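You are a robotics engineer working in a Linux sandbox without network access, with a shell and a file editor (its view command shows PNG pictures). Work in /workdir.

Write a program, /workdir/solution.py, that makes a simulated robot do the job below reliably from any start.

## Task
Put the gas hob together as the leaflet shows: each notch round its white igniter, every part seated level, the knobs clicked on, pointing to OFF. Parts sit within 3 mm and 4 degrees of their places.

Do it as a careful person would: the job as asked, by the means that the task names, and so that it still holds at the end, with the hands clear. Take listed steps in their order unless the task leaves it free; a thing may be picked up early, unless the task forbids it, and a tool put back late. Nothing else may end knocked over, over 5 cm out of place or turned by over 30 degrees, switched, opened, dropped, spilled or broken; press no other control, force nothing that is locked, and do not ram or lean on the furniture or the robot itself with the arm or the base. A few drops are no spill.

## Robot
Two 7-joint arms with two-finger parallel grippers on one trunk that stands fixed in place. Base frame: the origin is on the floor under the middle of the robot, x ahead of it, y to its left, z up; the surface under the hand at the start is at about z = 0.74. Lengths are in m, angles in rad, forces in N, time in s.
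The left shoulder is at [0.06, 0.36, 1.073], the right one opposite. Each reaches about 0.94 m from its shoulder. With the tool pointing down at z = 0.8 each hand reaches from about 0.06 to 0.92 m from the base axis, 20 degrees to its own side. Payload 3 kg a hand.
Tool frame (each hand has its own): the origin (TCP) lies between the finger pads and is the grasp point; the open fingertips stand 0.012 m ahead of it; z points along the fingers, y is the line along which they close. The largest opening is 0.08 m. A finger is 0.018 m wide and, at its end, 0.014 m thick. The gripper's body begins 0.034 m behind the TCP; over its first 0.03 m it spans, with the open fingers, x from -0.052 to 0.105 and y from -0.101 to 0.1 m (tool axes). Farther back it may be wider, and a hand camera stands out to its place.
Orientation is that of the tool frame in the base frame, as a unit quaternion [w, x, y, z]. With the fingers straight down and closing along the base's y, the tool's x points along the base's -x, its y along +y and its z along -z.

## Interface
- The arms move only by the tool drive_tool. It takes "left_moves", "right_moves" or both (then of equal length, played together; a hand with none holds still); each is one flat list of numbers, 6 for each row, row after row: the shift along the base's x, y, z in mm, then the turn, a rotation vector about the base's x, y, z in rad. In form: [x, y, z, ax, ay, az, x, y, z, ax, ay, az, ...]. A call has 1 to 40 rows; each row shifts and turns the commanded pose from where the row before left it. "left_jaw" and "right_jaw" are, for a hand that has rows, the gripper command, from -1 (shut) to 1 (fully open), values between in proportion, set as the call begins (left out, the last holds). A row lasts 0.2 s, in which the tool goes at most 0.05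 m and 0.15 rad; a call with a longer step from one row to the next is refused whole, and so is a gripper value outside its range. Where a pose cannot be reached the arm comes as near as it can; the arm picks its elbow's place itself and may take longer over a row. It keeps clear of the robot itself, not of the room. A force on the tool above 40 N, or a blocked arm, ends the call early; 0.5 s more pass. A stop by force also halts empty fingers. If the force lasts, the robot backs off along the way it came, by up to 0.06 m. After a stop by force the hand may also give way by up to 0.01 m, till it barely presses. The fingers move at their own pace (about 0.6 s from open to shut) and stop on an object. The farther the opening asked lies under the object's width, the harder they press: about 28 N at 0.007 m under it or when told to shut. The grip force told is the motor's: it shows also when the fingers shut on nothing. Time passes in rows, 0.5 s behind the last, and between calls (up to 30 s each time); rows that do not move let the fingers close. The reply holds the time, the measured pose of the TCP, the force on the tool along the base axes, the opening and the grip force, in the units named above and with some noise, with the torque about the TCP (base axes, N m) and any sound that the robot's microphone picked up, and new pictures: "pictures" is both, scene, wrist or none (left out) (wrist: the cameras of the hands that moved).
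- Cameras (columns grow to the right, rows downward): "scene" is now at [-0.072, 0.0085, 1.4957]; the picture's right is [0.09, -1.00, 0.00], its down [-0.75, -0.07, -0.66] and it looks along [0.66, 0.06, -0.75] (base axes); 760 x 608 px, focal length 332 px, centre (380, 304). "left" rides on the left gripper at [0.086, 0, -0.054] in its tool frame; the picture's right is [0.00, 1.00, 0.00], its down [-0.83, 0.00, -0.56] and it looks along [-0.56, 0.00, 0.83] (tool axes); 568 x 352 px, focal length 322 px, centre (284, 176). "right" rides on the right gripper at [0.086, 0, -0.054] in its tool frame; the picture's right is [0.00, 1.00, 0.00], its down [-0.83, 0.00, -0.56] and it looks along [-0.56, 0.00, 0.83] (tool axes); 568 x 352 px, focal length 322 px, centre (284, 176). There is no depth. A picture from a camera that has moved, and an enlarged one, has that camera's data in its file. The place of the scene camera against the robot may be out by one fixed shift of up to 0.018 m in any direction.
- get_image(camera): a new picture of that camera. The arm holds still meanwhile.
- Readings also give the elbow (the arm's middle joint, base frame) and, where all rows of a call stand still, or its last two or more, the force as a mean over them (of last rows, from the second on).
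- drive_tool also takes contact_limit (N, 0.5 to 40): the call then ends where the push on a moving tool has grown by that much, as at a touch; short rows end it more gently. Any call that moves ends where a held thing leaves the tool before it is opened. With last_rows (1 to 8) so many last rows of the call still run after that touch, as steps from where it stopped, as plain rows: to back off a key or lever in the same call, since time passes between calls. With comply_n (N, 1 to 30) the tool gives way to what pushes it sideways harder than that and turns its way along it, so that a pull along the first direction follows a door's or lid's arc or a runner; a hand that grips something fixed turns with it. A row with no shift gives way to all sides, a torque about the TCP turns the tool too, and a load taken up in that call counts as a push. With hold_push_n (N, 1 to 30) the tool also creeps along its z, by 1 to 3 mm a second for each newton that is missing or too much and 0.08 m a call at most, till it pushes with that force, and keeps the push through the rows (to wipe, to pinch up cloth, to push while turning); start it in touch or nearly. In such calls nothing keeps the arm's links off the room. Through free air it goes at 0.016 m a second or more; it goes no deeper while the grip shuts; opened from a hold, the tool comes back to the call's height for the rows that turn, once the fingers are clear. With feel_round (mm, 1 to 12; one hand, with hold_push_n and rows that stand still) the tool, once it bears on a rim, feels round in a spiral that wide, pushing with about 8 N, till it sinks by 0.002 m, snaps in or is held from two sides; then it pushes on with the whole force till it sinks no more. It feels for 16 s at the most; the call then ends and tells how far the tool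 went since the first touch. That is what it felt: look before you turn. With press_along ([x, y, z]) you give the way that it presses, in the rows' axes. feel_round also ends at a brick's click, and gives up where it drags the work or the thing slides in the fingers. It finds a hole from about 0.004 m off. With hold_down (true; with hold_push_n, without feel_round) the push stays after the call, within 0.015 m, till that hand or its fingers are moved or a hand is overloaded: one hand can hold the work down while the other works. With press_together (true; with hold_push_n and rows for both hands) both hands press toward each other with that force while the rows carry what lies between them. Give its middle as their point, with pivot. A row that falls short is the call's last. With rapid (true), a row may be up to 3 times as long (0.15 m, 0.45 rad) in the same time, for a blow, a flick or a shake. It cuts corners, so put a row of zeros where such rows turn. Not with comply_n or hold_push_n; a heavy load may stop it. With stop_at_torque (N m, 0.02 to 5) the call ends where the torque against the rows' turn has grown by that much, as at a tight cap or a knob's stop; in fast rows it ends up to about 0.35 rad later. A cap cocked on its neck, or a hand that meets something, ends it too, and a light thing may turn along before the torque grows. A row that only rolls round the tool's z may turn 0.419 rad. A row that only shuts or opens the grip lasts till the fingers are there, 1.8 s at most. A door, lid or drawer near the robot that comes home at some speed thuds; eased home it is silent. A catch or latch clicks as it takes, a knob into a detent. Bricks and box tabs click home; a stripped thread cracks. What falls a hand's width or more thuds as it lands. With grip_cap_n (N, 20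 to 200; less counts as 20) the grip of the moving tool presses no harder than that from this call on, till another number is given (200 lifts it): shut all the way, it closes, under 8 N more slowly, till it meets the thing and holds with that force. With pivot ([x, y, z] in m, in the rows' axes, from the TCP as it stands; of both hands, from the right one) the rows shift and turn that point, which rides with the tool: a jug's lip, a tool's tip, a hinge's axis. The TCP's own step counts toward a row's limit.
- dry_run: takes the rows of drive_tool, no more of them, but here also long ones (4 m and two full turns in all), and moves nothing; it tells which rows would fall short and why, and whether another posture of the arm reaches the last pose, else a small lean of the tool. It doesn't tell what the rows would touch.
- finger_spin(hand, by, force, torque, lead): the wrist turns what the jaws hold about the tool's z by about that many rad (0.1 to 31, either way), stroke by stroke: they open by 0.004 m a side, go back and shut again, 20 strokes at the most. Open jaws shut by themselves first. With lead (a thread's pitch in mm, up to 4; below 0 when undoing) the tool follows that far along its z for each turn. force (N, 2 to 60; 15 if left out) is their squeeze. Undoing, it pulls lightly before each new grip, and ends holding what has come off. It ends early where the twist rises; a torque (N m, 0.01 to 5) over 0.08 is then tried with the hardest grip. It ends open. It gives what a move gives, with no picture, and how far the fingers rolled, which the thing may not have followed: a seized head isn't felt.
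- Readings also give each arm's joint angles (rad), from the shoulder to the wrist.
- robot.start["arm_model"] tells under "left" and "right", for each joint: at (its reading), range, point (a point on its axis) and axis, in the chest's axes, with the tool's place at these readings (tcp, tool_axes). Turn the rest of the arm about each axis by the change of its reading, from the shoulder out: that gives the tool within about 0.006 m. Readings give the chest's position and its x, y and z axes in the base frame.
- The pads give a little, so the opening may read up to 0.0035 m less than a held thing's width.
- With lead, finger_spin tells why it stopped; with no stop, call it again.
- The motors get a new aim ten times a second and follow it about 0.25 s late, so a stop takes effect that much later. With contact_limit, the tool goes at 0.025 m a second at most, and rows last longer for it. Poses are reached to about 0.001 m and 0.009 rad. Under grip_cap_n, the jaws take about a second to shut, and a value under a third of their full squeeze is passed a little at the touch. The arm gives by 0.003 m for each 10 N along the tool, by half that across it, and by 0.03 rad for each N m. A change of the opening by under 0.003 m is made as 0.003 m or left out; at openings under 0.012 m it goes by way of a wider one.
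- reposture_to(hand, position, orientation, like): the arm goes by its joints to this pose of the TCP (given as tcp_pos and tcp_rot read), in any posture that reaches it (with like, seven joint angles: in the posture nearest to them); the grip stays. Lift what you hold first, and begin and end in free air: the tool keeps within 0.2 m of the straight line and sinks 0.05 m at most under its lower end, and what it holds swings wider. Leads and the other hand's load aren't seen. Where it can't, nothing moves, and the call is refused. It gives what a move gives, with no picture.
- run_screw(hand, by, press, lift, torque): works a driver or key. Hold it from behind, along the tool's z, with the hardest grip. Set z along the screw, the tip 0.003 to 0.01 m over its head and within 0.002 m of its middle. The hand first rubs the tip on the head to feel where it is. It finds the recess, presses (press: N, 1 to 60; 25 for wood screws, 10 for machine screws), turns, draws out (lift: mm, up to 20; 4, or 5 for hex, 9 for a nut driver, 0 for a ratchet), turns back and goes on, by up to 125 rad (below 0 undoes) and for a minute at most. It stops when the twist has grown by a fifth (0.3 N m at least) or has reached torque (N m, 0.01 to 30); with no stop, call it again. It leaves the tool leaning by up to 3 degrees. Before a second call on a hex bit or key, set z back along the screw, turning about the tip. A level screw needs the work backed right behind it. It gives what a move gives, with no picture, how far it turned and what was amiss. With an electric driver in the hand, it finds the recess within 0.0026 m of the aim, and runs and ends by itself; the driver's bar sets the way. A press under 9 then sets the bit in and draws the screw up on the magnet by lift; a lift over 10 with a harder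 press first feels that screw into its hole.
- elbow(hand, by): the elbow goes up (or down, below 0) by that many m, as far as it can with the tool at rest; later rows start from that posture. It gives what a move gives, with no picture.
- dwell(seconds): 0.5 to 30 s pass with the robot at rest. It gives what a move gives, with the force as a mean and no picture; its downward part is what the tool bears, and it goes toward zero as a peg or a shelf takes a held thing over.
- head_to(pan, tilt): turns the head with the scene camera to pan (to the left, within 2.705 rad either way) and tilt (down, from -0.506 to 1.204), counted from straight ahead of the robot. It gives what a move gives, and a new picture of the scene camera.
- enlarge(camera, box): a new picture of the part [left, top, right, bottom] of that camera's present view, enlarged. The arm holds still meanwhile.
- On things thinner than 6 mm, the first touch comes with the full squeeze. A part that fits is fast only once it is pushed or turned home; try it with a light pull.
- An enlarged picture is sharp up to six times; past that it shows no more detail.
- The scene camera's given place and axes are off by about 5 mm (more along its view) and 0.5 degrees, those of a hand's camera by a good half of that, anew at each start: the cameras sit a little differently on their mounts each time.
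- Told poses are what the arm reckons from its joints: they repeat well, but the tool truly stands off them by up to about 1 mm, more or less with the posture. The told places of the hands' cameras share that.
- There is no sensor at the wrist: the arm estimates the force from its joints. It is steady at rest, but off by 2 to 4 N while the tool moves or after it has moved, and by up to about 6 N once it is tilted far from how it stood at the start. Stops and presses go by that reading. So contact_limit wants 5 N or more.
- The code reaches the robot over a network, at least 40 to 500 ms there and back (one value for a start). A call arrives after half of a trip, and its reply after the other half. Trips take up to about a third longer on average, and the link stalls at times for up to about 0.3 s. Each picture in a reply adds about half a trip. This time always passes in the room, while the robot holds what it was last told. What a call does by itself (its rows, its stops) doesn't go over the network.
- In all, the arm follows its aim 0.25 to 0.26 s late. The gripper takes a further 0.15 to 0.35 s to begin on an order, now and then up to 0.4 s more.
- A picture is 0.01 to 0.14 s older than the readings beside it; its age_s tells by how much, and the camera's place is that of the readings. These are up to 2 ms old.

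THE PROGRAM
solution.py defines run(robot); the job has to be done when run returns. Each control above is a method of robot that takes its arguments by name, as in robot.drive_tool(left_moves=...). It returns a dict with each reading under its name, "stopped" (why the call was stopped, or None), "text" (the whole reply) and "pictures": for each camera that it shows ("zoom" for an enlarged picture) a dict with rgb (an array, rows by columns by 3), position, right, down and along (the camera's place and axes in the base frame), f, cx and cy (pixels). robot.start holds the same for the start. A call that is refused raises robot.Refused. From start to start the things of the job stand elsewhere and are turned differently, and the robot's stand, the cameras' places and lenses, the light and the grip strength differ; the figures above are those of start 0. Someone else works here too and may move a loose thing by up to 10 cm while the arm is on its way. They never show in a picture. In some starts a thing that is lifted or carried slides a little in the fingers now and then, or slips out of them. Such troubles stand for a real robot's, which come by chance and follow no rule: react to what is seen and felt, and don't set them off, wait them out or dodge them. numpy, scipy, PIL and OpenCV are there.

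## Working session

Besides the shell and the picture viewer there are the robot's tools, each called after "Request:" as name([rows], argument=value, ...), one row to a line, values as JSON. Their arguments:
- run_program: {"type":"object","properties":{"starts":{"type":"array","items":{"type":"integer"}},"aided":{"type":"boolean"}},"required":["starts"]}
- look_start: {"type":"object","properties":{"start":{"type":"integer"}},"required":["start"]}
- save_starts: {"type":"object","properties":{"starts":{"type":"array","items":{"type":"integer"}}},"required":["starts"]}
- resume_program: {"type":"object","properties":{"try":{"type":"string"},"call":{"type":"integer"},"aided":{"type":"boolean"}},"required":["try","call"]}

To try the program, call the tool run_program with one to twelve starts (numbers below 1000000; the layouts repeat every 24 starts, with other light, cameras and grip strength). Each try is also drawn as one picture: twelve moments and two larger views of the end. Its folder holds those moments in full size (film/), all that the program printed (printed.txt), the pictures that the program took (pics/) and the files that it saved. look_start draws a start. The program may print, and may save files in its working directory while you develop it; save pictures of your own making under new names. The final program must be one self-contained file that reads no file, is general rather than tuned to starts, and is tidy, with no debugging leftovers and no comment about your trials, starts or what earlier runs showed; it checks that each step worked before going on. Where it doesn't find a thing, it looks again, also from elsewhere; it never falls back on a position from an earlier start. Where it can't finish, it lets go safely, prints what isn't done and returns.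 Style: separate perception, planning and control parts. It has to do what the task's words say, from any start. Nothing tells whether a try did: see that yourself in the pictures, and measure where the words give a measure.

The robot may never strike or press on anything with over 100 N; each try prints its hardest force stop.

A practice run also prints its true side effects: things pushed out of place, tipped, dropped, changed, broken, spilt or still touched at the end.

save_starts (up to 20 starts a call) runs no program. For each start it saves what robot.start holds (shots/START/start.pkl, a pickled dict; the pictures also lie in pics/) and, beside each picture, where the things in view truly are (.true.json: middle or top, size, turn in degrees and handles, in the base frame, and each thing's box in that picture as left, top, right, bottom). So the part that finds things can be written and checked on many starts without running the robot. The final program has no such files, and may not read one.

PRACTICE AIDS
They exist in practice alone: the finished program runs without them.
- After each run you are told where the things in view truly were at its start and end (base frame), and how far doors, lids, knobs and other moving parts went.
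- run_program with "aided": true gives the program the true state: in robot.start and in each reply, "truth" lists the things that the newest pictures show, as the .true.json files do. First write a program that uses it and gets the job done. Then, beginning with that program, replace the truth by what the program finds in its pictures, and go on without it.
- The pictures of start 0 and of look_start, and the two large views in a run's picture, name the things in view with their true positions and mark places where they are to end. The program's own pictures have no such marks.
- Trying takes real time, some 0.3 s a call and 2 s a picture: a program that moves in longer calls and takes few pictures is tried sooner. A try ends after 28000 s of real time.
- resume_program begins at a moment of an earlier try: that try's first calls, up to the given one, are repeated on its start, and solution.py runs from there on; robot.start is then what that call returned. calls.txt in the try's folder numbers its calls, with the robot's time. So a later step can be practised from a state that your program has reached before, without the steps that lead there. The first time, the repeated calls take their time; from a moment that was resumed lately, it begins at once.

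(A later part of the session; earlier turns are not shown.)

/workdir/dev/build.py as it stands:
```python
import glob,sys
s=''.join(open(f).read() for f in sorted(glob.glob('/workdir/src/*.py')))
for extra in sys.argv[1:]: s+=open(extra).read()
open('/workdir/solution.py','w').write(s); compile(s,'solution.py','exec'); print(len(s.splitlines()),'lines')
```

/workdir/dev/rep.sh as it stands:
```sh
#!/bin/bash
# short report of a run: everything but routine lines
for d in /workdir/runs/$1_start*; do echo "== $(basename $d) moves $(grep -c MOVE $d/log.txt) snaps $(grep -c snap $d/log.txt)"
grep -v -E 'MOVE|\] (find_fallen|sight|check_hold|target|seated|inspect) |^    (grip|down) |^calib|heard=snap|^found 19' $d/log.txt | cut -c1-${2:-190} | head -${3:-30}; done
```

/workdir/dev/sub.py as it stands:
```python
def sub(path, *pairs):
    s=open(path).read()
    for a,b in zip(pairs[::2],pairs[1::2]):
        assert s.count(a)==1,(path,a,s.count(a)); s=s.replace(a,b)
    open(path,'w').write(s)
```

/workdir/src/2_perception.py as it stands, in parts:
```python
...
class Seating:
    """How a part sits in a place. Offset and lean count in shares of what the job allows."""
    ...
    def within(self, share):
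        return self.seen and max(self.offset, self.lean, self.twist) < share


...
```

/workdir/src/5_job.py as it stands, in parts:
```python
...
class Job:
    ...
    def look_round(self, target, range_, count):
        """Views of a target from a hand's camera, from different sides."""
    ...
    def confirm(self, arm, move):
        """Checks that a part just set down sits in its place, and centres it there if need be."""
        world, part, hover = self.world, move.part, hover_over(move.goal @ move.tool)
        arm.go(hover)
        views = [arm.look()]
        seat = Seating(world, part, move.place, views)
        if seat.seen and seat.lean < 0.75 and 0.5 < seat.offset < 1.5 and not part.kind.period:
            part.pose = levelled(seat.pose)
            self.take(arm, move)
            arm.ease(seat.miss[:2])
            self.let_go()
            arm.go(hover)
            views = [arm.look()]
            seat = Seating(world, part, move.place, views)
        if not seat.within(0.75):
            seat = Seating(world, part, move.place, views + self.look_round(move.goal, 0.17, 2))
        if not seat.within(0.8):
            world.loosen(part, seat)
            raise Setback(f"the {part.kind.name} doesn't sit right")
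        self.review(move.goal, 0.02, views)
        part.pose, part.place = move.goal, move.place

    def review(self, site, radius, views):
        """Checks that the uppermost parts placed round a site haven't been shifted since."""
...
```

Request:
run_program(starts=[1,3,6,7,8,10], aided=true)

```text
start 1: the program ran to its end; ended at 1257 s after 651 calls; force stops 0; side effects: none; picture: runs/021_start1/film.png
truly, at the start (base frame, m): wok burner base middle [0.629, -0.222, 0.752], turned -55.0 degrees; brass flame ring middle [0.867, 0.641, 0.748], turned -105.0 degrees; black ring cap middle [0.633, 0.692, 0.745], turned -103.0 degrees; brass inner crown middle [0.457, -0.173, 0.749], turned -61.0 degrees; wok burner cap middle [0.445, -0.237, 0.746], turned -81.0 degrees; large burner crown middle [0.64, -0.365, 0.75], turned -128.0 degrees; large burner cap middle [0.767, -0.422, 0.746], turned -79.0 degrees; small burner crown middle [0.61, -0.48, 0.75], turned -129.0 degrees; small burner cap middle [0.89, -0.397, 0.746], turned -111.0 degrees; knob bezel middle [0.412, -0.304, 0.744], turned -81.0 degrees; knob bezel middle [0.412, -0.378, 0.744], turned -98.0 degrees; knob bezel middle [0.412, -0.495, 0.744], turned -88.0 degrees; large pan support middle [0.5, 0.457, 0.768], turned -80.0 degrees; small pan support middle [0.827, 0.461, 0.768], turned -90.0 degrees; small pan support middle [0.901, -0.235, 0.768], turned -99.0 degrees; coffee pot ring middle [0.472, 0.665, 0.746], turned -79.0 degrees
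truly, at the end (base frame, m): wok burner base middle [0.704, 0.2, 0.794], turned -89.0 degrees; brass flame ring middle [0.705, 0.2, 0.802], turned 11.0 degrees; black ring cap middle [0.633, 0.692, 0.745], turned -103.0 degrees; brass inner crown middle [0.457, -0.173, 0.749], turned -61.0 degrees; wok burner cap middle [0.445, -0.237, 0.746], turned -81.0 degrees; large burner crown middle [0.725, -0.015, 0.792], turned -90.0 degrees; large burner cap middle [0.767, -0.422, 0.746], turned -79.0 degrees; small burner crown middle [0.525, -0.015, 0.792], turned -90.0 degrees; small burner cap middle [0.89, -0.397, 0.746], turned -111.0 degrees; knob bezel middle [0.412, -0.304, 0.744], turned -81.0 degrees; knob bezel middle [0.412, -0.378, 0.744], turned -98.0 degrees; knob bezel middle [0.412, -0.495, 0.744], turned -88.0 degrees; large pan support middle [0.5, 0.457, 0.768], turned -80.0 degrees; small pan support middle [0.827, 0.461, 0.768], turned -90.0 degrees; small pan support middle [0.901, -0.235, 0.768], turned -99.0 degrees; coffee pot ring middle [0.472, 0.665, 0.746], turned -79.0 degrees

start 3: the program ran to its end; ended at 1242 s after 628 calls; force stops 0; side effects: none; picture: runs/021_start3/film.png
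truly, at the start (base frame, m): wok burner base middle [0.626, -0.223, 0.752], turned -75.0 degrees; brass flame ring middle [0.784, 0.629, 0.748], turned -80.0 degrees; black ring cap middle [0.612, 0.672, 0.745], turned -87.0 degrees; brass inner crown middle [0.471, -0.162, 0.749], turned -90.0 degrees; wok burner cap middle [0.424, -0.252, 0.746], turned -83.0 degrees; large burner crown middle [0.64, -0.365, 0.75], turned -128.0 degrees; large burner cap middle [0.75, -0.416, 0.746], turned -83.0 degrees; small burner crown middle [0.646, -0.508, 0.75], turned -148.0 degrees; small burner cap middle [0.883, -0.396, 0.746], turned -104.0 degrees; knob bezel middle [0.496, -0.27, 0.744], turned -95.0 degrees; knob bezel middle [0.443, -0.349, 0.744], turned -103.0 degrees; knob bezel middle [0.398, -0.495, 0.744], turned -88.0 degrees; large pan support middle [0.504, 0.464, 0.768], turned -95.0 degrees; small pan support middle [0.722, 0.451, 0.768], turned -90.0 degrees; small pan support middle [0.856, -0.239, 0.768], turned -99.0 degrees; coffee pot ring middle [0.415, 0.676, 0.746], turned -85.0 degrees
truly, at the end (base frame, m): wok burner base middle [0.704, 0.2, 0.794], turned -92.0 degrees; brass flame ring middle [0.705, 0.199, 0.802], turned -147.0 degrees; black ring cap middle [0.612, 0.672, 0.745], turned -87.0 degrees; brass inner crown middle [0.471, -0.162, 0.749], turned -90.0 degrees; wok burner cap middle [0.424, -0.252, 0.746], turned -83.0 degrees; large burner crown middle [0.725, -0.015, 0.792], turned -89.0 degrees; large burner cap middle [0.75, -0.416, 0.746], turned -83.0 degrees; small burner crown middle [0.524, -0.015, 0.792], turned -90.0 degrees; small burner cap middle [0.883, -0.396, 0.746], turned -104.0 degrees; knob bezel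 middle [0.496, -0.27, 0.744], turned -95.0 degrees; knob bezel middle [0.443, -0.349, 0.744], turned -103.0 degrees; knob bezel middle [0.398, -0.495, 0.744], turned -88.0 degrees; large pan support middle [0.504, 0.464, 0.768], turned -95.0 degrees; small pan support middle [0.722, 0.451, 0.768], turned -90.0 degrees; small pan support middle [0.856, -0.239, 0.768], turned -99.0 degrees; coffee pot ring middle [0.415, 0.676, 0.746], turned -85.0 degrees

start 6: the program ran to its end; ended at 320 s after 137 calls; force stops 0; side effects: none; picture: runs/021_start6/film.png
truly, at the start (base frame, m): wok burner base middle [0.668, -0.186, 0.752], turned -79.0 degrees; brass flame ring middle [0.866, 0.697, 0.748], turned -119.0 degrees; black ring cap middle [0.666, 0.726, 0.745], turned -109.0 degrees; brass inner crown middle [0.55, -0.116, 0.749], turned -97.0 degrees; wok burner cap middle [0.497, -0.208, 0.746], turned -112.0 degrees; large burner crown middle [0.69, -0.315, 0.75], turned -128.0 degrees; large burner cap middle [0.809, -0.384, 0.746], turned -95.0 degrees; small burner crown middle [0.673, -0.454, 0.75], turned -136.0 degrees; small burner cap middle [0.905, -0.398, 0.746], turned -111.0 degrees; knob bezel middle [0.472, -0.293, 0.744], turned -104.0 degrees; knob bezel middle [0.507, -0.361, 0.744], turned -90.0 degrees; knob bezel middle [0.491, -0.472, 0.744], turned -68.0 degrees; large pan support middle [0.581, 0.494, 0.768], turned -87.0 degrees; small pan support middle [0.877, 0.504, 0.768], turned -101.0 degrees; small pan support middle [0.889, -0.201, 0.768], turned -100.0 degrees; coffee pot ring middle [0.469, 0.715, 0.746], turned -90.0 degrees
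truly, at the end (base frame, m): wok burner base middle [0.755, 0.25, 0.794], turned -90.0 degrees; brass flame ring middle [0.954, 0.712, 0.748], turned -119.0 degrees; black ring cap middle [0.666, 0.726, 0.745], turned -109.0 degrees; brass inner crown middle [0.55, -0.116, 0.749], turned -97.0 degrees; wok burner cap middle [0.497, -0.208, 0.746], turned -112.0 degrees; large burner crown middle [0.775, 0.034, 0.792], turned -90.0 degrees; large burner cap middle [0.809, -0.384, 0.746], turned -95.0 degrees; small burner crown middle [0.574, 0.035, 0.792], turned -90.0 degrees; small burner cap middle [0.905, -0.398, 0.746], turned -111.0 degrees; knob bezel middle [0.472, -0.293, 0.744], turned -104.0 degrees; knob bezel middle [0.507, -0.361, 0.744], turned -90.0 degrees; knob bezel middle [0.491, -0.472, 0.744], turned -68.0 degrees; large pan support middle [0.581, 0.494, 0.768], turned -87.0 degrees; small pan support middle [0.877, 0.504, 0.768], turned -101.0 degrees; small pan support middle [0.889, -0.201, 0.768], turned -100.0 degrees; coffee pot ring middle [0.469, 0.715, 0.746], turned -90.0 degrees

start 7: the program ran to its end; ended at 1179 s after 652 calls; force stops 0; side effects: none; picture: runs/021_start7/film.png
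truly, at the start (base frame, m): wok burner base middle [0.659, -0.227, 0.752], turned -81.0 degrees; brass flame ring middle [0.771, 0.672, 0.748], turned -106.0 degrees; black ring cap middle [0.611, 0.688, 0.745], turned -113.0 degrees; brass inner crown middle [0.453, -0.171, 0.749], turned -92.0 degrees; wok burner cap middle [0.519, -0.263, 0.746], turned -76.0 degrees; large burner crown middle [0.645, -0.368, 0.75], turned -99.0 degrees; large burner cap middle [0.764, -0.418, 0.746], turned -106.0 degrees; small burner crown middle [0.615, -0.469, 0.75], turned -117.0 degrees; small burner cap middle [0.934, -0.405, 0.746], turned -73.0 degrees; knob bezel middle [0.393, -0.239, 0.744], turned -87.0 degrees; knob bezel middle [0.439, -0.325, 0.744], turned -108.0 degrees; knob bezel middle [0.401, -0.448, 0.744], turned -92.0 degrees; large pan support middle [0.541, 0.456, 0.768], turned -97.0 degrees; small pan support middle [0.759, 0.465, 0.768], turned -87.0 degrees; small pan support middle [0.845, -0.245, 0.768], turned -94.0 degrees; coffee pot ring middle [0.46, 0.646, 0.746], turned -108.0 degrees
truly, at the end (base frame, m): wok burner base middle [0.705, 0.2, 0.794], turned -88.0 degrees; brass flame ring middle [0.705, 0.2, 0.802], turned -80.0 degrees; black ring cap middle [0.611, 0.688, 0.745], turned -113.0 degrees; brass inner crown middle [0.453, -0.171, 0.749], turned -92.0 degrees; wok burner cap middle [0.519, -0.263, 0.746], turned -76.0 degrees; large burner crown middle [0.724, -0.015, 0.792], turned -89.0 degrees; large burner cap middle [0.764, -0.418, 0.746], turned -106.0 degrees; small burner crown middle [0.525, -0.015, 0.792], turned -90.0 degrees; small burner cap middle [0.934, -0.405, 0.746], turned -73.0 degrees; knob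 bezel middle [0.393, -0.239, 0.744], turned -87.0 degrees; knob bezel middle [0.439, -0.325, 0.744], turned -108.0 degrees; knob bezel middle [0.401, -0.448, 0.744], turned -92.0 degrees; large pan support middle [0.541, 0.456, 0.768], turned -97.0 degrees; small pan support middle [0.759, 0.465, 0.768], turned -87.0 degrees; small pan support middle [0.845, -0.245, 0.768], turned -94.0 degrees; coffee pot ring middle [0.46, 0.646, 0.746], turned -108.0 degrees

start 8: the program ran to its end; ended at 1091 s after 572 calls; force stops 0; side effects: none; picture: runs/021_start8/film.png
truly, at the start (base frame, m): wok burner base middle [0.626, -0.128, 0.752], turned -69.0 degrees; brass flame ring middle [0.81, 0.737, 0.748], turned -105.0 degrees; black ring cap middle [0.635, 0.788, 0.745], turned -99.0 degrees; brass inner crown middle [0.498, -0.065, 0.749], turned -81.0 degrees; wok burner cap middle [0.422, -0.17, 0.746], turned -91.0 degrees; large burner crown middle [0.64, -0.265, 0.75], turned -128.0 degrees; large burner cap middle [0.759, -0.308, 0.746], turned -85.0 degrees; small burner crown middle [0.618, -0.388, 0.75], turned -91.0 degrees; small burner cap middle [0.862, -0.341, 0.746], turned -61.0 degrees; knob bezel middle [0.397, -0.231, 0.744], turned -84.0 degrees; knob bezel middle [0.435, -0.31, 0.744], turned -118.0 degrees; knob bezel middle [0.432, -0.403, 0.744], turned -78.0 degrees; large pan support middle [0.485, 0.554, 0.768], turned -95.0 degrees; small pan support middle [0.719, 0.563, 0.768], turned -90.0 degrees; small pan support middle [0.844, -0.136, 0.768], turned -82.0 degrees; coffee pot ring middle [0.42, 0.771, 0.746], turned -105.0 degrees
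truly, at the end (base frame, m): wok burner base middle [0.528, 0.181, 0.792], turned -120.0 degrees; brass flame ring middle [0.529, 0.18, 0.8], turned -52.0 degrees; black ring cap middle [0.635, 0.788, 0.745], turned -99.0 degrees; brass inner crown middle [0.498, -0.065, 0.749], turned -81.0 degrees; wok burner cap middle [0.422, -0.17, 0.746], turned -91.0 degrees; large burner crown middle [0.725, 0.085, 0.792], turned -90.0 degrees; large burner cap middle [0.759, -0.308, 0.746], turned -85.0 degrees; small burner crown middle [0.524, 0.085, 0.792], turned -90.0 degrees; small burner cap middle [0.862, -0.341, 0.746], turned -61.0 degrees; knob bezel middle [0.397, -0.231, 0.744], turned -84.0 degrees; knob bezel middle [0.435, -0.31, 0.744], turned -118.0 degrees; knob bezel middle [0.432, -0.403, 0.744], turned -78.0 degrees; large pan support middle [0.485, 0.554, 0.768], turned -95.0 degrees; small pan support middle [0.719, 0.563, 0.768], turned -90.0 degrees; small pan support middle [0.844, -0.136, 0.768], turned -82.0 degrees; coffee pot ring middle [0.42, 0.771, 0.746], turned -105.0 degrees

start 10: the program ran to its end; ended at 1198 s after 630 calls; force stops 0; side effects: none; picture: runs/021_start10/film.png
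truly, at the start (base frame, m): wok burner base middle [0.615, -0.129, 0.752], turned -57.0 degrees; brass flame ring middle [0.807, 0.763, 0.748], turned -85.0 degrees; black ring cap middle [0.596, 0.789, 0.745], turned -75.0 degrees; brass inner crown middle [0.444, -0.057, 0.749], turned -82.0 degrees; wok burner cap middle [0.481, -0.146, 0.746], turned -117.0 degrees; large burner crown middle [0.64, -0.265, 0.75], turned -128.0 degrees; large burner cap middle [0.76, -0.317, 0.746], turned -100.0 degrees; small burner crown middle [0.635, -0.384, 0.75], turned -115.0 degrees; small burner cap middle [0.86, -0.311, 0.746], turned -73.0 degrees; knob bezel middle [0.433, -0.241, 0.744], turned -102.0 degrees; knob bezel middle [0.42, -0.319, 0.744], turned -80.0 degrees; knob bezel middle [0.401, -0.405, 0.744], turned -93.0 degrees; large pan support middle [0.54, 0.546, 0.768], turned -90.0 degrees; small pan support middle [0.758, 0.559, 0.768], turned -90.0 degrees; small pan support middle [0.825, -0.15, 0.768], turned -108.0 degrees; coffee pot ring middle [0.427, 0.734, 0.746], turned -59.0 degrees
truly, at the end (base frame, m): wok burner base middle [0.704, 0.301, 0.794], turned -88.0 degrees; brass flame ring middle [0.705, 0.3, 0.802], turned 5.0 degrees; black ring cap middle [0.596, 0.789, 0.745], turned -75.0 degrees; brass inner crown middle [0.444, -0.057, 0.749], turned -82.0 degrees; wok burner cap middle [0.481, -0.146, 0.746], turned -117.0 degrees; large burner crown middle [0.724, 0.086, 0.792], turned -90.0 degrees; large burner cap middle [0.76, -0.317, 0.746], turned -100.0 degrees; small burner crown middle [0.524, 0.085, 0.792], turned -90.0 degrees; small burner cap middle [0.86, -0.311, 0.746], turned -73.0 degrees; knob bezel middle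 [0.433, -0.241, 0.744], turned -102.0 degrees; knob bezel middle [0.42, -0.319, 0.744], turned -80.0 degrees; knob bezel middle [0.401, -0.405, 0.744], turned -93.0 degrees; large pan support middle [0.54, 0.546, 0.768], turned -90.0 degrees; small pan support middle [0.758, 0.559, 0.768], turned -90.0 degrees; small pan support middle [0.825, -0.15, 0.768], turned -108.0 degrees; coffee pot ring middle [0.427, 0.734, 0.746], turned -59.0 degrees
```

```bash
cd /workdir; ls runs | tail -8; sed -n 1,70p runs/021_start1/log.txt | cut -c1-170
```

```text
020_start6
020_start7
021_start1
021_start10
021_start3
021_start6
021_start7
021_start8
calib left 0.7 2.6 -4.7 0.3 0.1 0.1 | 620.1 99.7 779.8 y-0.3 t0.0
    [25] REPOSTURE left [-0.574, -0.318, 0.021, 2.21, 0.005, 1.25, -0.557]
calib right 1.4 -3.0 -1.9 -0.1 -0.1 -0.1 | 620.4 99.8 780.4 y0.0 t0.0
found 19 []
[37] t=69 MOVE left wok burner base g0 at 628.6 -221.1 740.3 y46.0 t0.2 cost 2.7 lean 15 head -14 -> wok burner base
    [41] sight q0.58 (0.58 0.57) s0.88 d 1.3 -0.7 -0.7 0.2 0.1 -0.0 | f-t 0.9 0.2 -0.4 t0 z[0.74, 0.764]
    grip 29.0 miss -0.4 -0.2 -0.4 0.2 -0.2 0.1
    [49] check_hold q0.58 (0.58 0.58) s0.67 d 0.3 0.8 -0.2 0.1 -0.4 -0.0 | f-t 1.2 -0.1 -0.9 t1 z[0.812, 0.838]
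    [49] target hob q0.54 s0.14 d -0.0 0.0 -0.4 0.0 -0.0 -0.1 
    down 0.1 -0.3 -0.0 -0.1 0.2 0.3
    [59] target hob q0.55 s0.23 d 0.2 0.1 -0.3 0.1 -0.1 -0.1 
    [59] seated confirm wok_burner_base q0.54 (0.54 0.54) s0.88 d -0.3 -0.2 -0.2 -0.0 -0.0 -10.0 | f-t 1.3 -0.6 -0.3 t0 z[0.782, 0.806]
    [64] target hob q0.55 s0.25 d 0.1 0.3 -0.4 0.1 -0.1 -0.1 
    [64] seated confirm wok_burner_base q0.55 (0.55 0.55) s0.97 d -0.3 -0.1 -0.3 0.1 0.0 -0.3 | f-t 1.3 -0.4 -0.5 t0 z[0.782, 0.806]
[64] t=148 MOVE right large burner crown g0 at 639.5 -365.0 739.9 y-26.9 t0.1 cost 0.0 lean 0 head -27 -> large burner crown
    [68] sight q0.63 (0.63 0.63) s0.88 d 0.8 -0.0 0.2 0.1 -0.0 0.2 | f-t 0.3 0.0 0.1 t0 z[0.74, 0.76]
    grip 58.8 miss 0.1 0.3 0.0 0.1 0.3 -0.1
    [76] check_hold q0.63 (0.63 0.63) s0.62 d -0.2 0.2 0.1 -0.0 0.3 -0.2 | f-t 1.0 -0.1 0.4 t1 z[0.812, 0.833]
    [76] target hob q0.66 s0.06 d 0.5 0.5 0.3 -0.0 -0.0 0.1 
    down -0.0 -0.3 -0.2 0.1 0.3 0.0
    [86] target hob q0.63 s0.07 d 0.4 0.4 0.2 -0.0 -0.0 0.1 
    [86] seated confirm large_burner_crown q0.62 (0.62 0.62) s0.88 d 0.3 -0.3 -0.2 0.0 0.0 0.3 | f-t 0.6 -0.4 0.0 t0 z[0.782, 0.802]
[86] t=184 MOVE right small burner crown g0 at 609.8 -479.5 740.0 y-28.0 t0.1 cost 0.0 lean 0 head -28 -> small burner crown
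    [88] sight q0.63 (0.63 0.64) s0.88 d 0.9 -0.1 -0.1 0.1 -0.0 0.2 | f-t 0.7 0.4 -0.2 t0 z[0.74, 0.76]
    grip 44.8 miss -0.1 -0.2 0.2 0.0 -0.4 -0.4
    [96] check_hold q0.66 (0.66 0.68) s0.64 d 0.0 0.3 -1.2 0.1 0.2 -5.6 | f-t 0.9 -0.2 0.6 t1 z[0.81, 0.831]
    [96] target hob q0.66 s0.08 d 0.6 -0.2 0.3 -0.1 0.0 0.1 
    down 0.1 0.1 -0.4 -0.2 -0.1 0.2
    [106] target hob q0.53 s0.13 d 0.5 -0.1 0.4 -0.1 0.0 0.1 
    [106] seated confirm small_burner_crown q0.59 (0.59 0.60) s0.88 d 0.0 -0.3 -0.2 0.0 0.0 0.2 | f-t 0.4 -0.3 0.3 t0 z[0.782, 0.802]
[106] t=217 MOVE left brass flame ring g0 at 869.2 639.7 740.0 y0.0 t0.1 cost 8.6 lean 22 head -120 -> 681.4 559.6 740.1 y116.2 t0.0
    [110] sight q0.58 (0.58 0.58) s0.65 d -1.0 0.3 -0.7 0.3 0.1 -0.0 | f-t 1.3 -1.0 -0.7 t0 z[0.74, 0.756]
    grip 14.3 miss 0.3 0.1 0.0 0.4 -0.3 -0.0
    [115] check_hold q0.69 (0.69 0.71) s0.38 d -1.6 -0.8 0.1 0.1 0.4 -0.0 | f-t 0.9 -0.3 -0.6 t1 z[0.77, 0.788]
    down -0.8 0.2 0.3 0.2 -0.1 0.1
[123] t=253 MOVE left brass flame ring g1 at 680.6 559.8 740.4 y116.3 t0.2 cost 0.8 lean 0 head -4 -> brass flame ring
    [125] sight q0.69 (0.69 0.69) s0.77 d 0.4 0.1 -0.7 -0.2 0.0 -0.0 | f-t 1.0 -0.1 -0.3 t0 z[0.74, 0.756]
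    grip 14.0 miss 0.5 -0.3 -0.4 0.3 -0.0 -0.0
    [132] check_hold q0.78 (0.78 0.79) s0.46 d 1.5 -0.8 -0.4 0.3 -0.2 0.0 | f-t 1.5 -0.7 -0.1 t1 z[0.823, 0.841]
    [132] target hob q0.26 s0.15 d 0.1 0.9 0.6 0.1 -0.0 -0.1 
    [132] target wok burner base q0.59 s0.45 d -0.0 0.1 -0.3 0.1 -0.0 -0.0 | f-t 1.5 -0.4 -0.2 t0 z[0.782, 0.806]
    down -0.3 0.2 -0.5 -0.2 -0.3 -0.2
    [142] target hob q0.57 s0.07 d 0.3 0.5 0.1 0.0 -0.0 -0.1 
    [142] seated confirm brass_flame_ring q0.72 (0.72 0.71) s0.77 d -0.3 0.7 -0.5 -0.0 0.2 0.0 | f-t 0.6 -0.3 -0.3 t0 z[0.794, 0.81]
    [142] target hob q0.57 s0.07 d 0.3 0.5 0.1 0.0 -0.0 -0.1 
    [142] seated review wok_burner_base q0.00 (0.58 0.59) s0.75 d -0.3 -0.1 -0.1 0.1 -0.2 -0.0 | f-t 1.5 -0.1 0.2 t0 z[0.782, 0.806]
    [146] target hob q0.53 s0.12 d 0.1 0.3 -0.6 0.1 -0.1 -0.1 
    [146] seated review wok_burner_base q0.00 (0.58 0.59) s0.88 d -0.4 0.2 0.2 -0.1 -0.1 -0.0 | f-t 1.2 -0.1 -0.3 t0 z[0.782, 0.806]
The wok burner base has been shifted; it goes on again.
    [154] find_fallen q0.13 (0.13 0.14) s0.96 d 1.8 1.0 -4.5 -5.0 -0.3 0.0 | f-t -24.7 14.9 16.1 t0 z[0.782, 0.806]
TRACE wok burner base 705.5 199.5 782.1 y11.2 t0.0 -> none
    [154] target hob q0.44 s0.34 d -0.1 0.3 -0.2 0.1 0.0 -0.1 
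    [154] seated review brass_flame_ring q0.72 (0.72 0.72) s0.86 d -0.2 0.6 -0.5 0.1 0.2 0.0 | f-t 0.2 -0.7 -0.6 t0 z[0.794, 0.81]
SEARCH wok burner base missing ['wok burner base']
[187] t=366 MOVE left brass flame ring g0 at 705.5 199.5 794.1 y116.2 t0.0 cost 0.0 lean 0 head -4 -> 540.3 139.9 780.1 y116.2 t0.0
    [189] sight q0.67 (0.67 0.67) s0.75 d -0.4 0.7 -0.9 0.2 0.1 -0.0 | f-t 0.1 -0.8 -0.8 t0 z[0.794, 0.81]
Setback with the wok burner base: the fingers met something on their way to the brass flame ring.
SEARCH wok burner base missing ['wok burner base']
[218] t=428 MOVE left brass flame ring g0 at 705.1 200.2 793.2 y116.2 t0.0 cost 0.0 lean 0 head -4 -> 540.6 259.9 780.1 y116.2 t0.0
    [220] sight q0.70 (0.70 0.70) s0.74 d 0.6 0.4 0.1 0.1 0.1 -0.0 | f-t 0.7 -0.4 -0.7 t0 z[0.794, 0.81]
Setback with the wok burner base: the grip on the brass flame ring is wrong.
SEARCH wok burner base missing ['wok burner base']
[260] t=509 MOVE left brass flame ring g0 at 705.6 200.6 793.3 y116.2 t0.0 cost 0.0 lean 0 head 26 -> 540.6 259.9 780.1 y86.2 t0.0
    [262] sight q0.74 (0.74 0.74) s0.75 d 0.7 -1.2 -0.0 0.1 0.0 0.0 | f-t 0.3 -0.6 -0.7 t0 z[0.794, 0.81]
Setback with the wok burner base: the grip on the brass flame ring is wrong.
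SEARCH wok burner base missing ['wok burner base']
[293] t=579 MOVE left brass flame ring g0 at 706.3 199.4 793.3 y116.2 t0.0 cost 0.0 lean 0 head 26 -> 540.3 139.9 780.1 y86.2 t0.0
    [295] sight q0.76 (0.76 0.75) s0.74 d 0.8 0.4 -0.1 0.1 0.0 0.0 | f-t 1.1 -0.2 -0.8 t0 z[0.794, 0.81]
Setback with the wok burner base: the fingers met something on their way to the brass flame ring.
SEARCH wok burner base missing ['wok burner base']
```

```bash
cd /workdir; tail -25 runs/021_start6/log.txt | cut -c1-170; dev/rep.sh 021 130 8
```

```text
Setback with the brass flame ring: no brass flame ring can be brought there.
    [125] find_fallen q0.77 (0.77 0.77) s0.83 d 0.5 0.4 -0.3 0.1 -0.1 -0.0 | f-t 1.1 2.4 -1.5 t0 z[0.74, 0.756]
TRACE brass flame ring 954.9 714.3 738.7 y-0.0 t0.1 -> 955.1 714.4 738.5 y-0.0 t0.1
Setback with the brass flame ring: no brass flame ring can be brought there.
    [127] find_fallen q0.77 (0.77 0.77) s0.83 d 0.6 0.4 -0.4 0.1 -0.2 0.0 | f-t -0.3 1.6 -0.5 t0 z[0.74, 0.756]
TRACE brass flame ring 955.1 714.4 738.5 y-0.0 t0.1 -> 953.7 713.6 739.5 y0.0 t0.1
Setback with the brass flame ring: no brass flame ring can be brought there.
    [129] find_fallen q0.77 (0.77 0.77) s0.83 d 0.6 0.4 -0.3 0.1 -0.2 0.0 | f-t 0.2 1.9 -0.9 t0 z[0.74, 0.756]
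TRACE brass flame ring 953.7 713.6 739.5 y0.0 t0.1 -> 954.2 713.9 739.1 y-0.0 t0.1
Setback with the brass flame ring: no brass flame ring can be brought there.
    [131] find_fallen q0.77 (0.77 0.77) s0.83 d 0.5 0.4 -0.3 0.1 -0.1 0.0 | f-t 0.6 2.1 -1.1 t0 z[0.74, 0.756]
TRACE brass flame ring 954.2 713.9 739.1 y-0.0 t0.1 -> 954.6 714.1 738.9 y-0.0 t0.1
Setback with the brass flame ring: no brass flame ring can be brought there.
    [133] find_fallen q0.77 (0.77 0.77) s0.83 d 0.5 0.4 -0.3 0.1 -0.1 0.0 | f-t 0.8 2.3 -1.3 t0 z[0.74, 0.756]
TRACE brass flame ring 954.6 714.1 738.9 y-0.0 t0.1 -> 954.8 714.3 738.7 y-0.0 t0.1
Setback with the brass flame ring: no brass flame ring can be brought there.
    [135] find_fallen q0.78 (0.78 0.78) s0.83 d 0.5 0.3 -0.3 0.1 -0.1 0.0 | f-t 0.9 2.3 -1.3 t0 z[0.74, 0.756]
TRACE brass flame ring 954.8 714.3 738.7 y-0.0 t0.1 -> 954.9 714.3 738.7 y-0.0 t0.1
Setback with the brass flame ring: no brass flame ring can be brought there.
    [137] find_fallen q0.78 (0.78 0.78) s0.83 d 0.5 0.3 -0.3 0.1 -0.1 0.0 | f-t 1.0 2.4 -1.4 t0 z[0.74, 0.756]
TRACE brass flame ring 954.9 714.3 738.7 y-0.0 t0.1 -> 955.0 714.4 738.6 y-0.0 t0.1
Stopped: there is no getting on with the brass flame ring.
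Not in place: brass flame ring, brass inner crown, black ring cap, wok burner cap, large burner cap, small burner cap, left bezel, middle bezel, right bezel, left knob, m
ERR -0.0,0.0 -0.0,-1.0 -1.0,0.0 - - - - - - - - - - - - -
END cpu 119
== 021_start1 moves 18 snaps 0
    [25] REPOSTURE left [-0.574, -0.318, 0.021, 2.21, 0.005, 1.25, -0.557]
The wok burner base has been shifted; it goes on again.
TRACE wok burner base 705.5 199.5 782.1 y11.2 t0.0 -> none
SEARCH wok burner base missing ['wok burner base']
Setback with the wok burner base: the fingers met something on their way to the brass flame ring.
SEARCH wok burner base missing ['wok burner base']
Setback with the wok burner base: the grip on the brass flame ring is wrong.
SEARCH wok burner base missing ['wok burner base']
== 021_start10 moves 17 snaps 0
    [25] REPOSTURE left [-0.574, -0.319, 0.019, 2.208, 0.007, 1.25, -0.557]
The wok burner base has been shifted; it goes on again.
TRACE wok burner base 705.8 300.0 782.5 y11.3 t0.0 -> none
SEARCH wok burner base missing ['wok burner base']
Setback with the wok burner base: the grip on the brass flame ring is wrong.
SEARCH wok burner base missing ['wok burner base']
Setback with the wok burner base: the fingers met something on their way to the brass flame ring.
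SEARCH wok burner base missing ['wok burner base']
== 021_start3 moves 17 snaps 0
    [28] REPOSTURE left [-0.527, -0.321, -0.023, 2.21, -0.007, 1.25, -0.543]
    [65] REPOSTURE left [-0.574, -0.319, 0.019, 2.21, 0.007, 1.25, -0.557]
The wok burner base has been shifted; it goes on again.
TRACE wok burner base 705.4 200.4 782.1 y11.3 t0.0 -> none
SEARCH wok burner base missing ['wok burner base']
Setback with the wok burner base: the fingers met something on their way to the brass flame ring.
SEARCH wok burner base missing ['wok burner base']
Setback with the wok burner base: the grip on the brass flame ring is wrong.
== 021_start6 moves 4 snaps 0
    [25] REPOSTURE left [-0.527, -0.321, -0.021, 2.21, -0.009, 1.25, -0.543]
Setback with the brass flame ring: the brass flame ring isn't where it was.
TRACE brass flame ring 865.0 698.1 740.2 y-0.0 t0.1 -> 953.1 713.3 739.9 y0.0 t0.1
Setback with the brass flame ring: no brass flame ring can be brought there.
TRACE brass flame ring 953.1 713.3 739.9 y0.0 t0.1 -> 953.8 713.5 739.5 y-0.0 t0.1
Setback with the brass flame ring: no brass flame ring can be brought there.
TRACE brass flame ring 953.8 713.5 739.5 y-0.0 t0.1 -> 954.2 713.8 739.2 y-0.0 t0.1
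Setback with the brass flame ring: no brass flame ring can be brought there.
== 021_start7 moves 17 snaps 0
    [2] REPOSTURE left [-0.569, -0.321, 0.014, 2.21, 0.007, 1.25, -0.56]
NUDGE [ 1.6 -0. ]
The wok burner base has been shifted; it goes on again.
TRACE wok burner base 705.0 199.1 782.3 y11.2 t0.0 -> none
SEARCH wok burner base missing ['wok burner base']
Setback with the wok burner base: the fingers met something on their way to the brass flame ring.
SEARCH wok burner base missing ['wok burner base']
Setback with the wok burner base: the grip on the brass flame ring is wrong.
== 021_start8 moves 11 snaps 0
    [25] REPOSTURE left [-0.569, -0.319, 0.016, 2.211, 0.005, 1.248, -0.557]
The wok burner base has been shifted; it goes on again.
TRACE wok burner base 705.1 300.8 782.3 y11.4 t0.0 -> none
SEARCH wok burner base missing ['wok burner base']
Setback with the wok burner base: the grip on the brass flame ring is wrong.
SEARCH wok burner base missing ['wok burner base']
Setback with the wok burner base: the fingers met something on their way to the brass flame ring.
SEARCH wok burner base missing ['wok burner base']
```

```bash
cd /workdir; grep -H -A12 "isn't where it was" runs/0*/log.txt | grep -E "isn't where|TRACE" | cut -c1-170 | head -50; ls runs | sed 's/_start/ /' | awk '{a[$1]=a[$1]" "$2} END{for(k in a) print k, a[k]}' | sort | tail -14
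```

```text
runs/018_start1/log.txt:small burner crown: the small burner crown isn't where it was; looking again.
runs/018_start1/log.txt-TRACE small burner crown 609.8 -479.5 740.0 y-28.0 t0.1 -> 661.0 -442.5 740.2 y-27.9 t0.5
runs/018_start1/log.txt:middle bezel: the knob bezel isn't where it was; looking again.
runs/018_start1/log.txt-TRACE knob bezel 455.2 107.3 794.5 y0.3 t17.0 -> 384.3 128.6 739.2 y0.0 t1.0
runs/021_start6/log.txt:Setback with the brass flame ring: the brass flame ring isn't where it was.
runs/021_start6/log.txt-TRACE brass flame ring 865.0 698.1 740.2 y-0.0 t0.1 -> 953.1 713.3 739.9 y0.0 t0.1
runs/021_start6/log.txt-TRACE brass flame ring 953.1 713.3 739.9 y0.0 t0.1 -> 953.8 713.5 739.5 y-0.0 t0.1
runs/021_start6/log.txt-TRACE brass flame ring 953.8 713.5 739.5 y-0.0 t0.1 -> 954.2 713.8 739.2 y-0.0 t0.1
runs/021_start6/log.txt-TRACE brass flame ring 954.2 713.8 739.2 y-0.0 t0.1 -> 954.5 714.1 738.9 y0.0 t0.1
008  0
009  0 1 10 11 2 3 4 5 6 7 8 9
010  0
011  0
012  0
013  0
014  0 1
015  0 1 2 3
016  2
017  2
018  0 1 4 9
019  1
020  1 2 3 5 6 7
021  1 10 3 6 7 8
```

```bash
cd /workdir; grep -E "MOVE|Setback|TRACE" runs/020_start6/log.txt | cut -c1-170 | head -12; echo; head -34 runs/021_start6/log.txt | tail -12 | cut -c1-170; ls runs/021_start6
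```

```text
[37] t=72 MOVE left wok burner base g0 at 669.1 -185.4 740.6 y22.0 t0.2 cost 1.9 lean 15 head -23 -> wok burner base
[61] t=139 MOVE right large burner crown g0 at 691.9 -314.0 740.3 y-26.6 t0.0 cost 1.1 lean 15 head -12 -> large burner crown
[82] t=177 MOVE right small burner crown g0 at 675.8 -452.9 740.4 y-34.4 t0.0 cost 0.0 lean 0 head -34 -> small burner crown
[104] t=214 MOVE left brass flame ring g0 at 864.8 698.2 740.4 y0.0 t0.1 cost 10.3 lean 30 head -120 -> 619.4 280.0 780.5 y116.5 t0.0
[126] t=260 MOVE left brass flame ring g1 at 619.1 279.5 780.6 y116.7 t0.1 cost 0.8 lean 0 head -3 -> brass flame ring
[145] t=289 MOVE left brass inner crown g0 at 550.4 -116.2 740.4 y0.0 t0.0 cost 2.8 lean 8 head -90 -> brass inner crown
[167] t=326 MOVE left black ring cap g1 at 663.9 725.0 740.3 y-0.0 t0.1 cost 2.8 lean 0 head -0 -> black ring cap
[189] t=363 MOVE left wok burner cap g1 at 497.5 -207.6 740.4 y-0.0 t0.1 cost 2.8 lean 0 head -0 -> wok burner cap
TRACE wok burner cap 751.7 249.6 810.8 y-3.5 t0.2 -> 752.4 252.2 813.1 y0.3 t10.7
[225] t=426 MOVE left wok burner cap g1 at 752.4 252.2 813.1 y0.3 t10.7 cost 3.0 lean 8 head 46 -> wok burner cap
TRACE wok burner cap 751.5 249.5 810.7 y-18.5 t0.2 -> 749.7 249.2 814.5 y0.0 t5.2
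[262] t=491 MOVE left wok burner cap g1 at 749.7 249.2 814.5 y0.0 t5.2 cost 3.0 lean 0 head -135 -> wok burner cap

    grip 44.6 miss -0.2 -0.1 0.2 -0.2 -0.2 -0.1
    [91] check_hold q0.66 (0.66 0.66) s0.65 d -0.4 -0.7 -0.0 -0.3 -0.2 -0.3 | f-t 0.3 -0.4 -0.1 t0 z[0.812, 0.832]
    [91] target hob q0.65 s0.07 d -0.4 -0.3 0.3 0.0 0.0 -0.1 
    down -0.6 0.1 0.4 0.1 0.1 -0.1
    [101] target hob q0.47 s0.11 d 0.1 -0.3 -0.0 0.0 0.0 -0.1 
    [101] seated confirm small_burner_crown q0.53 (0.53 0.54) s0.90 d -0.9 0.1 -0.1 -0.0 -0.0 0.2 | f-t 0.3 -0.4 0.2 t0 z[0.782, 0.802]
[101] t=211 MOVE left brass flame ring g0 at 865.0 698.1 740.2 y-0.0 t0.1 cost 10.3 lean 30 head -120 -> 629.4 270.0 780.4 y116.5 t0.0
    [106] sight q0.00 (0.01 0.00) s0.64 d 3.6 2.1 -0.0 0.0 -0.1 0.0 | f-t -74.5 -9.8 0.2 t0 z[0.74, 0.756]
Setback with the brass flame ring: the brass flame ring isn't where it was.
    [111] find_fallen q0.76 (0.76 0.76) s0.83 d 0.6 0.4 -0.4 0.1 -0.1 0.0 | f-t -0.9 1.3 -0.1 t0 z[0.74, 0.756]
TRACE brass flame ring 865.0 698.1 740.2 y-0.0 t0.1 -> 953.1 713.3 739.9 y0.0 t0.1
Setback with the brass flame ring: no brass flame ring can be brought there.
calls.txt
dbg_041.jpg
dbg_049.jpg
dbg_059.jpg
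dbg_063.jpg
dbg_071.jpg
dbg_081.jpg
dbg_083.jpg
dbg_091.jpg
dbg_101.jpg
dbg_106.jpg
film
film.png
joints.txt
log.txt
pics
printed.txt
solution.py
```

```bash
cd /workdir; grep -H -E "TRACE|again|Setback" runs/020*/log.txt runs/018*/log.txt | cut -c6-150 | head -60; cat runs/021_start6/printed.txt | head; sed -n 100,112p runs/021_start6/calls.txt | cut -c1-200; ls runs/021_start6/pics | tail -30 | tr '\n' ' '
```

```text
020_start1/log.txt:brass flame ring: the left hand didn't arrive: stopped in row 5 (left hand): the held thing left the tool; the commanded pose 
020_start1/log.txt:TRACE brass flame ring 681.4 559.4 822.2 y116.2 t0.2 -> 683.1 550.0 740.0 y-0.0 t0.3
020_start1/log.txt:left bezel: the right hand didn't arrive: out of reach; looking again.
020_start1/log.txt:TRACE knob bezel 460.2 0.2 779.8 y-0.6 t0.1 -> 459.8 0.7 779.4 y0.0 t1.3
020_start1/log.txt:middle bezel: the right hand didn't arrive: out of reach; looking again.
020_start1/log.txt:TRACE knob bezel 490.3 70.7 780.0 y11.9 t0.1 -> 490.5 70.7 779.6 y0.0 t0.9
020_start1/log.txt:right bezel: the right hand didn't arrive: out of reach; looking again.
020_start1/log.txt:TRACE knob bezel 490.3 70.3 780.2 y28.5 t0.3 -> 489.7 70.2 780.1 y0.0 t0.3
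020_start1/log.txt:left knob: the right hand didn't arrive: out of reach; looking again.
020_start1/log.txt:TRACE control knob 489.8 80.6 780.8 y-0.8 t0.2 -> 489.6 80.5 780.5 y-0.7 t0.3
020_start1/log.txt:middle knob: the right hand didn't arrive: out of reach; looking again.
020_start1/log.txt:TRACE control knob 510.4 89.9 779.7 y-10.1 t0.2 -> 510.9 90.5 780.0 y-9.7 t0.7
020_start1/log.txt:right knob: the right hand didn't arrive: out of reach; looking again.
020_start1/log.txt:TRACE control knob 490.5 60.9 779.7 y2.8 t0.3 -> 490.1 61.2 780.3 y2.8 t0.2
020_start2/log.txt:wok burner cap: the wok burner cap doesn't sit right; looking again.
020_start2/log.txt:TRACE wok burner cap 753.7 248.9 810.9 y86.1 t0.1 -> 754.2 249.1 812.1 y-0.0 t3.9
020_start2/log.txt:wok burner cap: the wok burner cap doesn't sit right; looking again.
020_start2/log.txt:TRACE wok burner cap 753.4 249.2 810.9 y-153.9 t0.2 -> 753.3 249.2 812.1 y-0.1 t4.3
020_start3/log.txt:wok burner cap: the wok burner cap doesn't sit right; looking again.
020_start3/log.txt:TRACE wok burner cap 703.4 199.9 810.6 y-3.7 t0.2 -> 703.9 202.0 812.8 y0.3 t10.4
020_start3/log.txt:wok burner cap: the wok burner cap doesn't sit right; looking again.
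020_start3/log.txt:TRACE wok burner cap 703.5 199.3 810.9 y-18.7 t0.2 -> none
020_start5/log.txt:large burner cap: the right hand didn't arrive: out of reach; looking again.
020_start5/log.txt:TRACE large burner cap 761.2 -424.3 740.5 y0.0 t0.2 -> 760.6 -424.3 740.7 y-0.0 t1.0
020_start5/log.txt:pan support of the small burner: the left hand didn't arrive: out of reach; looking again.
020_start5/log.txt:TRACE small pan support 817.9 445.0 740.4 y-10.4 t0.1 -> 818.3 445.6 739.7 y79.7 t0.1
020_start6/log.txt:wok burner cap: the wok burner cap doesn't sit right; looking again.
020_start6/log.txt:TRACE wok burner cap 751.7 249.6 810.8 y-3.5 t0.2 -> 752.4 252.2 813.1 y0.3 t10.7
020_start6/log.txt:wok burner cap: the wok burner cap doesn't sit right; looking again.
020_start6/log.txt:TRACE wok burner cap 751.5 249.5 810.7 y-18.5 t0.2 -> 749.7 249.2 814.5 y0.0 t5.2
020_start6/log.txt:left knob: the control knob doesn't sit right; looking again.
020_start6/log.txt:TRACE control knob 519.2 319.9 788.6 y5.0 t0.1 -> 519.4 320.0 788.6 y4.6 t0.4
020_start7/log.txt:wok burner base: the left hand didn't arrive: out of reach; looking again.
020_start7/log.txt:TRACE wok burner base 658.4 -227.4 740.4 y20.4 t0.0 -> 659.1 -227.6 739.8 y20.3 t0.2
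020_start7/log.txt:wok burner cap: the wok burner cap doesn't sit right; looking again.
020_start7/log.txt:TRACE wok burner cap 701.6 199.0 810.8 y26.3 t0.3 -> 701.9 199.3 811.4 y0.0 t1.7
020_start7/log.txt:wok burner cap: the wok burner cap doesn't sit right; looking again.
020_start7/log.txt:TRACE wok burner cap 701.7 198.2 811.0 y-138.8 t0.2 -> 698.3 197.7 816.1 y-0.0 t6.1
020_start7/log.txt:wok burner cap: the wok burner cap doesn't sit right; looking again.
020_start7/log.txt:TRACE wok burner cap 702.3 200.3 810.6 y11.3 t0.1 -> 702.5 200.4 811.4 y0.1 t1.7
018_start0/log.txt:small burner cap: the grip on the small burner cap is wrong; looking again.
018_start0/log.txt:small burner cap: the right hand didn't arrive (out of reach); looking again.
018_start1/log.txt:small burner crown: the small burner crown isn't where it was; looking again.
018_start1/log.txt:TRACE small burner crown 609.8 -479.5 740.0 y-28.0 t0.1 -> 661.0 -442.5 740.2 y-27.9 t0.5
018_start1/log.txt:left bezel: the right hand didn't arrive (out of reach); looking again.
018_start1/log.txt:TRACE knob bezel 453.8 106.4 786.6 y-0.2 t0.3 -> 454.1 107.1 783.8 y0.4 t10.0
018_start1/log.txt:left bezel: the right hand didn't arrive (out of reach); looking again.
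018_start1/log.txt:TRACE knob bezel 472.2 102.7 800.9 y-21.5 t0.4 -> 480.0 99.7 786.4 y-0.7 t16.1
018_start1/log.txt:left bezel: the right hand didn't arrive (out of reach); looking again.
018_start1/log.txt:TRACE knob bezel 463.3 105.5 801.3 y-0.2 t0.6 -> 455.2 107.3 794.5 y0.3 t17.0
018_start1/log.txt:middle bezel: the knob bezel isn't where it was; looking again.
018_start1/log.txt:TRACE knob bezel 455.2 107.3 794.5 y0.3 t17.0 -> 384.3 128.6 739.2 y0.0 t1.0
018_start1/log.txt:middle bezel: the right hand didn't arrive (out of reach); looking again.
018_start1/log.txt:TRACE knob bezel 452.9 105.4 778.4 y0.2 t0.0 -> 451.5 104.8 779.9 y-0.0 t0.8
018_start1/log.txt:middle bezel: the right hand didn't arrive (out of reach); looking again.
018_start1/log.txt:TRACE knob bezel 430.3 109.1 779.5 y-0.5 t0.0 -> 430.8 108.9 779.9 y0.0 t0.7
018_start1/log.txt:middle bezel: the right hand didn't arrive (out of reach); looking again.
018_start1/log.txt:TRACE knob bezel 470.4 90.0 779.4 y0.0 t0.1 -> 470.7 89.9 779.8 y-0.0 t1.7
018_start1/log.txt:middle bezel: the right hand didn't arrive (out of reach); looking again.
018_start1/log.txt:TRACE knob bezel 490.7 70.5 779.0 y-0.0 t0.0 -> 490.1 69.8 779.9 y-0.0 t0.7
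100 210.8 s drive_tool
101 211.1 s get_image
102 214.7 s drive_tool
103 218.3 s drive_tool
104 219.9 s elbow
105 225.6 s drive_tool
106 225.9 s get_image
107 228.1 s drive_tool
108 229.2 s drive_tool
109 234.2 s drive_tool
110 234.4 s get_image
111 234.9 s enlarge
112 240.8 s get_image
147_zoom.json 147_zoom.png 148_scene.json 148_scene.png 149_zoom.json 149_zoom.png 150_scene.json 150_scene.png 151_zoom.json 151_zoom.png 152_scene.json 152_scene.png 153_zoom.json 153_zoom.png 154_scene.json 154_scene.png 155_zoom.json 155_zoom.png 156_scene.json 156_scene.png 157_zoom.json 157_zoom.png 158_scene.json 158_scene.png 159_zoom.json 159_zoom.png 160_scene.json 160_scene.png 161_zoom.json 161_zoom.png 
```

View /workdir/runs/021_start6/film.png

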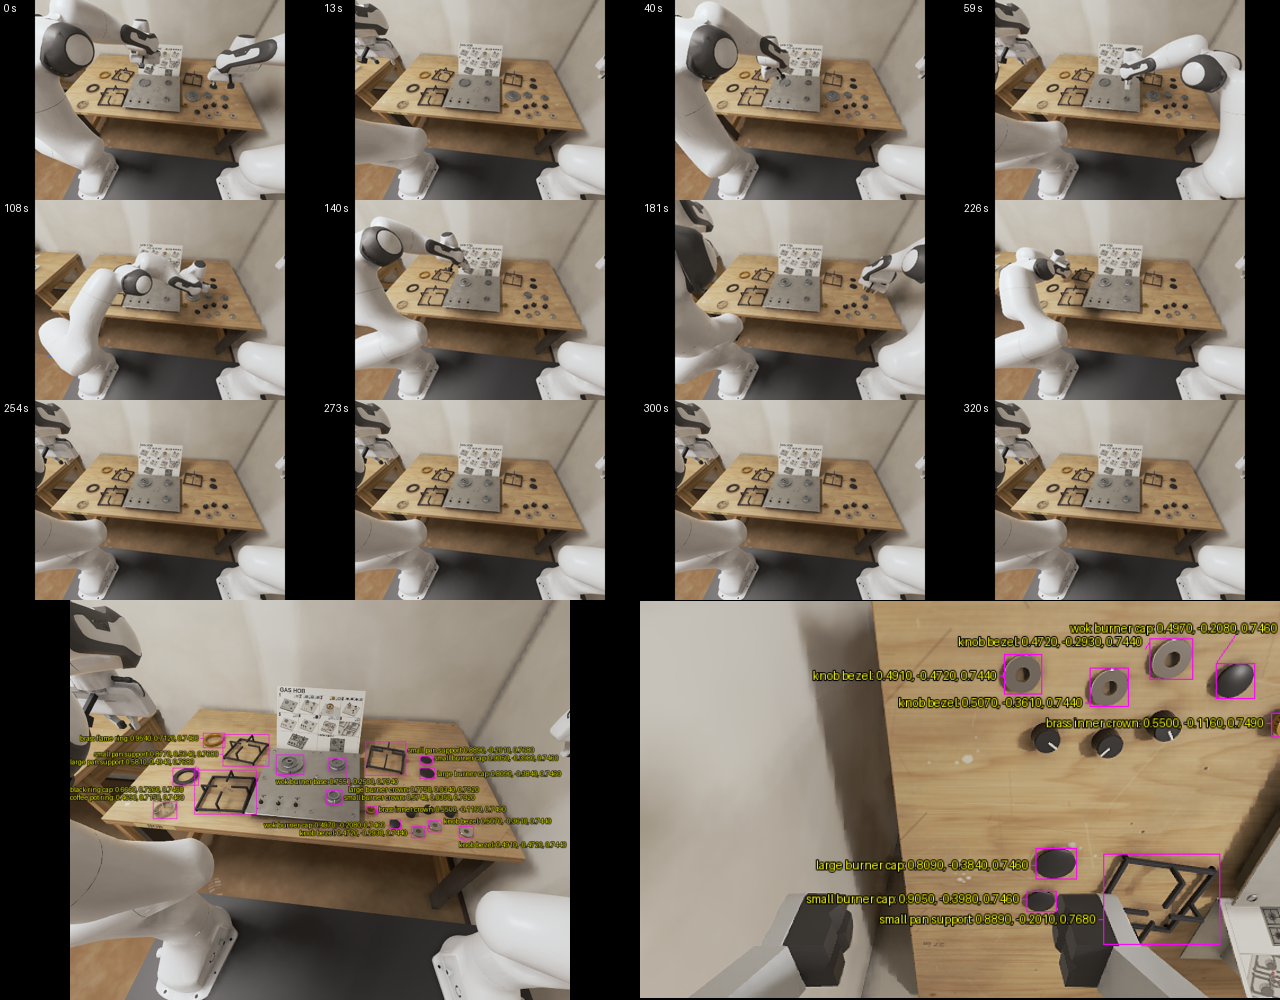

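```bash
cd /workdir; cat dev/sub.py; python3 - <<'E'
exec(open('dev/sub.py').read())
sub('src/5_job.py', '''        if not seat.within(0.75):
            seat = Seating(world, part, move.place, views + self.look_round(move.goal, 0.17, 2))
''', '''        if not seat.within(0.75):
            views += self.look_round(move.goal, 0.17, 2)
            seat = Seating(world, part, move.place, views)
''', '''        self.review(move.goal, 0.02, views)
        part.pose, part.place = move.goal, move.place
''', '''        part.pose, part.place = move.goal, move.place
        self.review(move.goal, 0.02, views)
''')
E
python3 dev/build.py dev/tail.py
```

```text
def sub(path, *pairs):
    s=open(path).read()
    for a,b in zip(pairs[::2],pairs[1::2]):
        assert s.count(a)==1,(path,a,s.count(a)); s=s.replace(a,b)
    open(path,'w').write(s)
1967 lines
```

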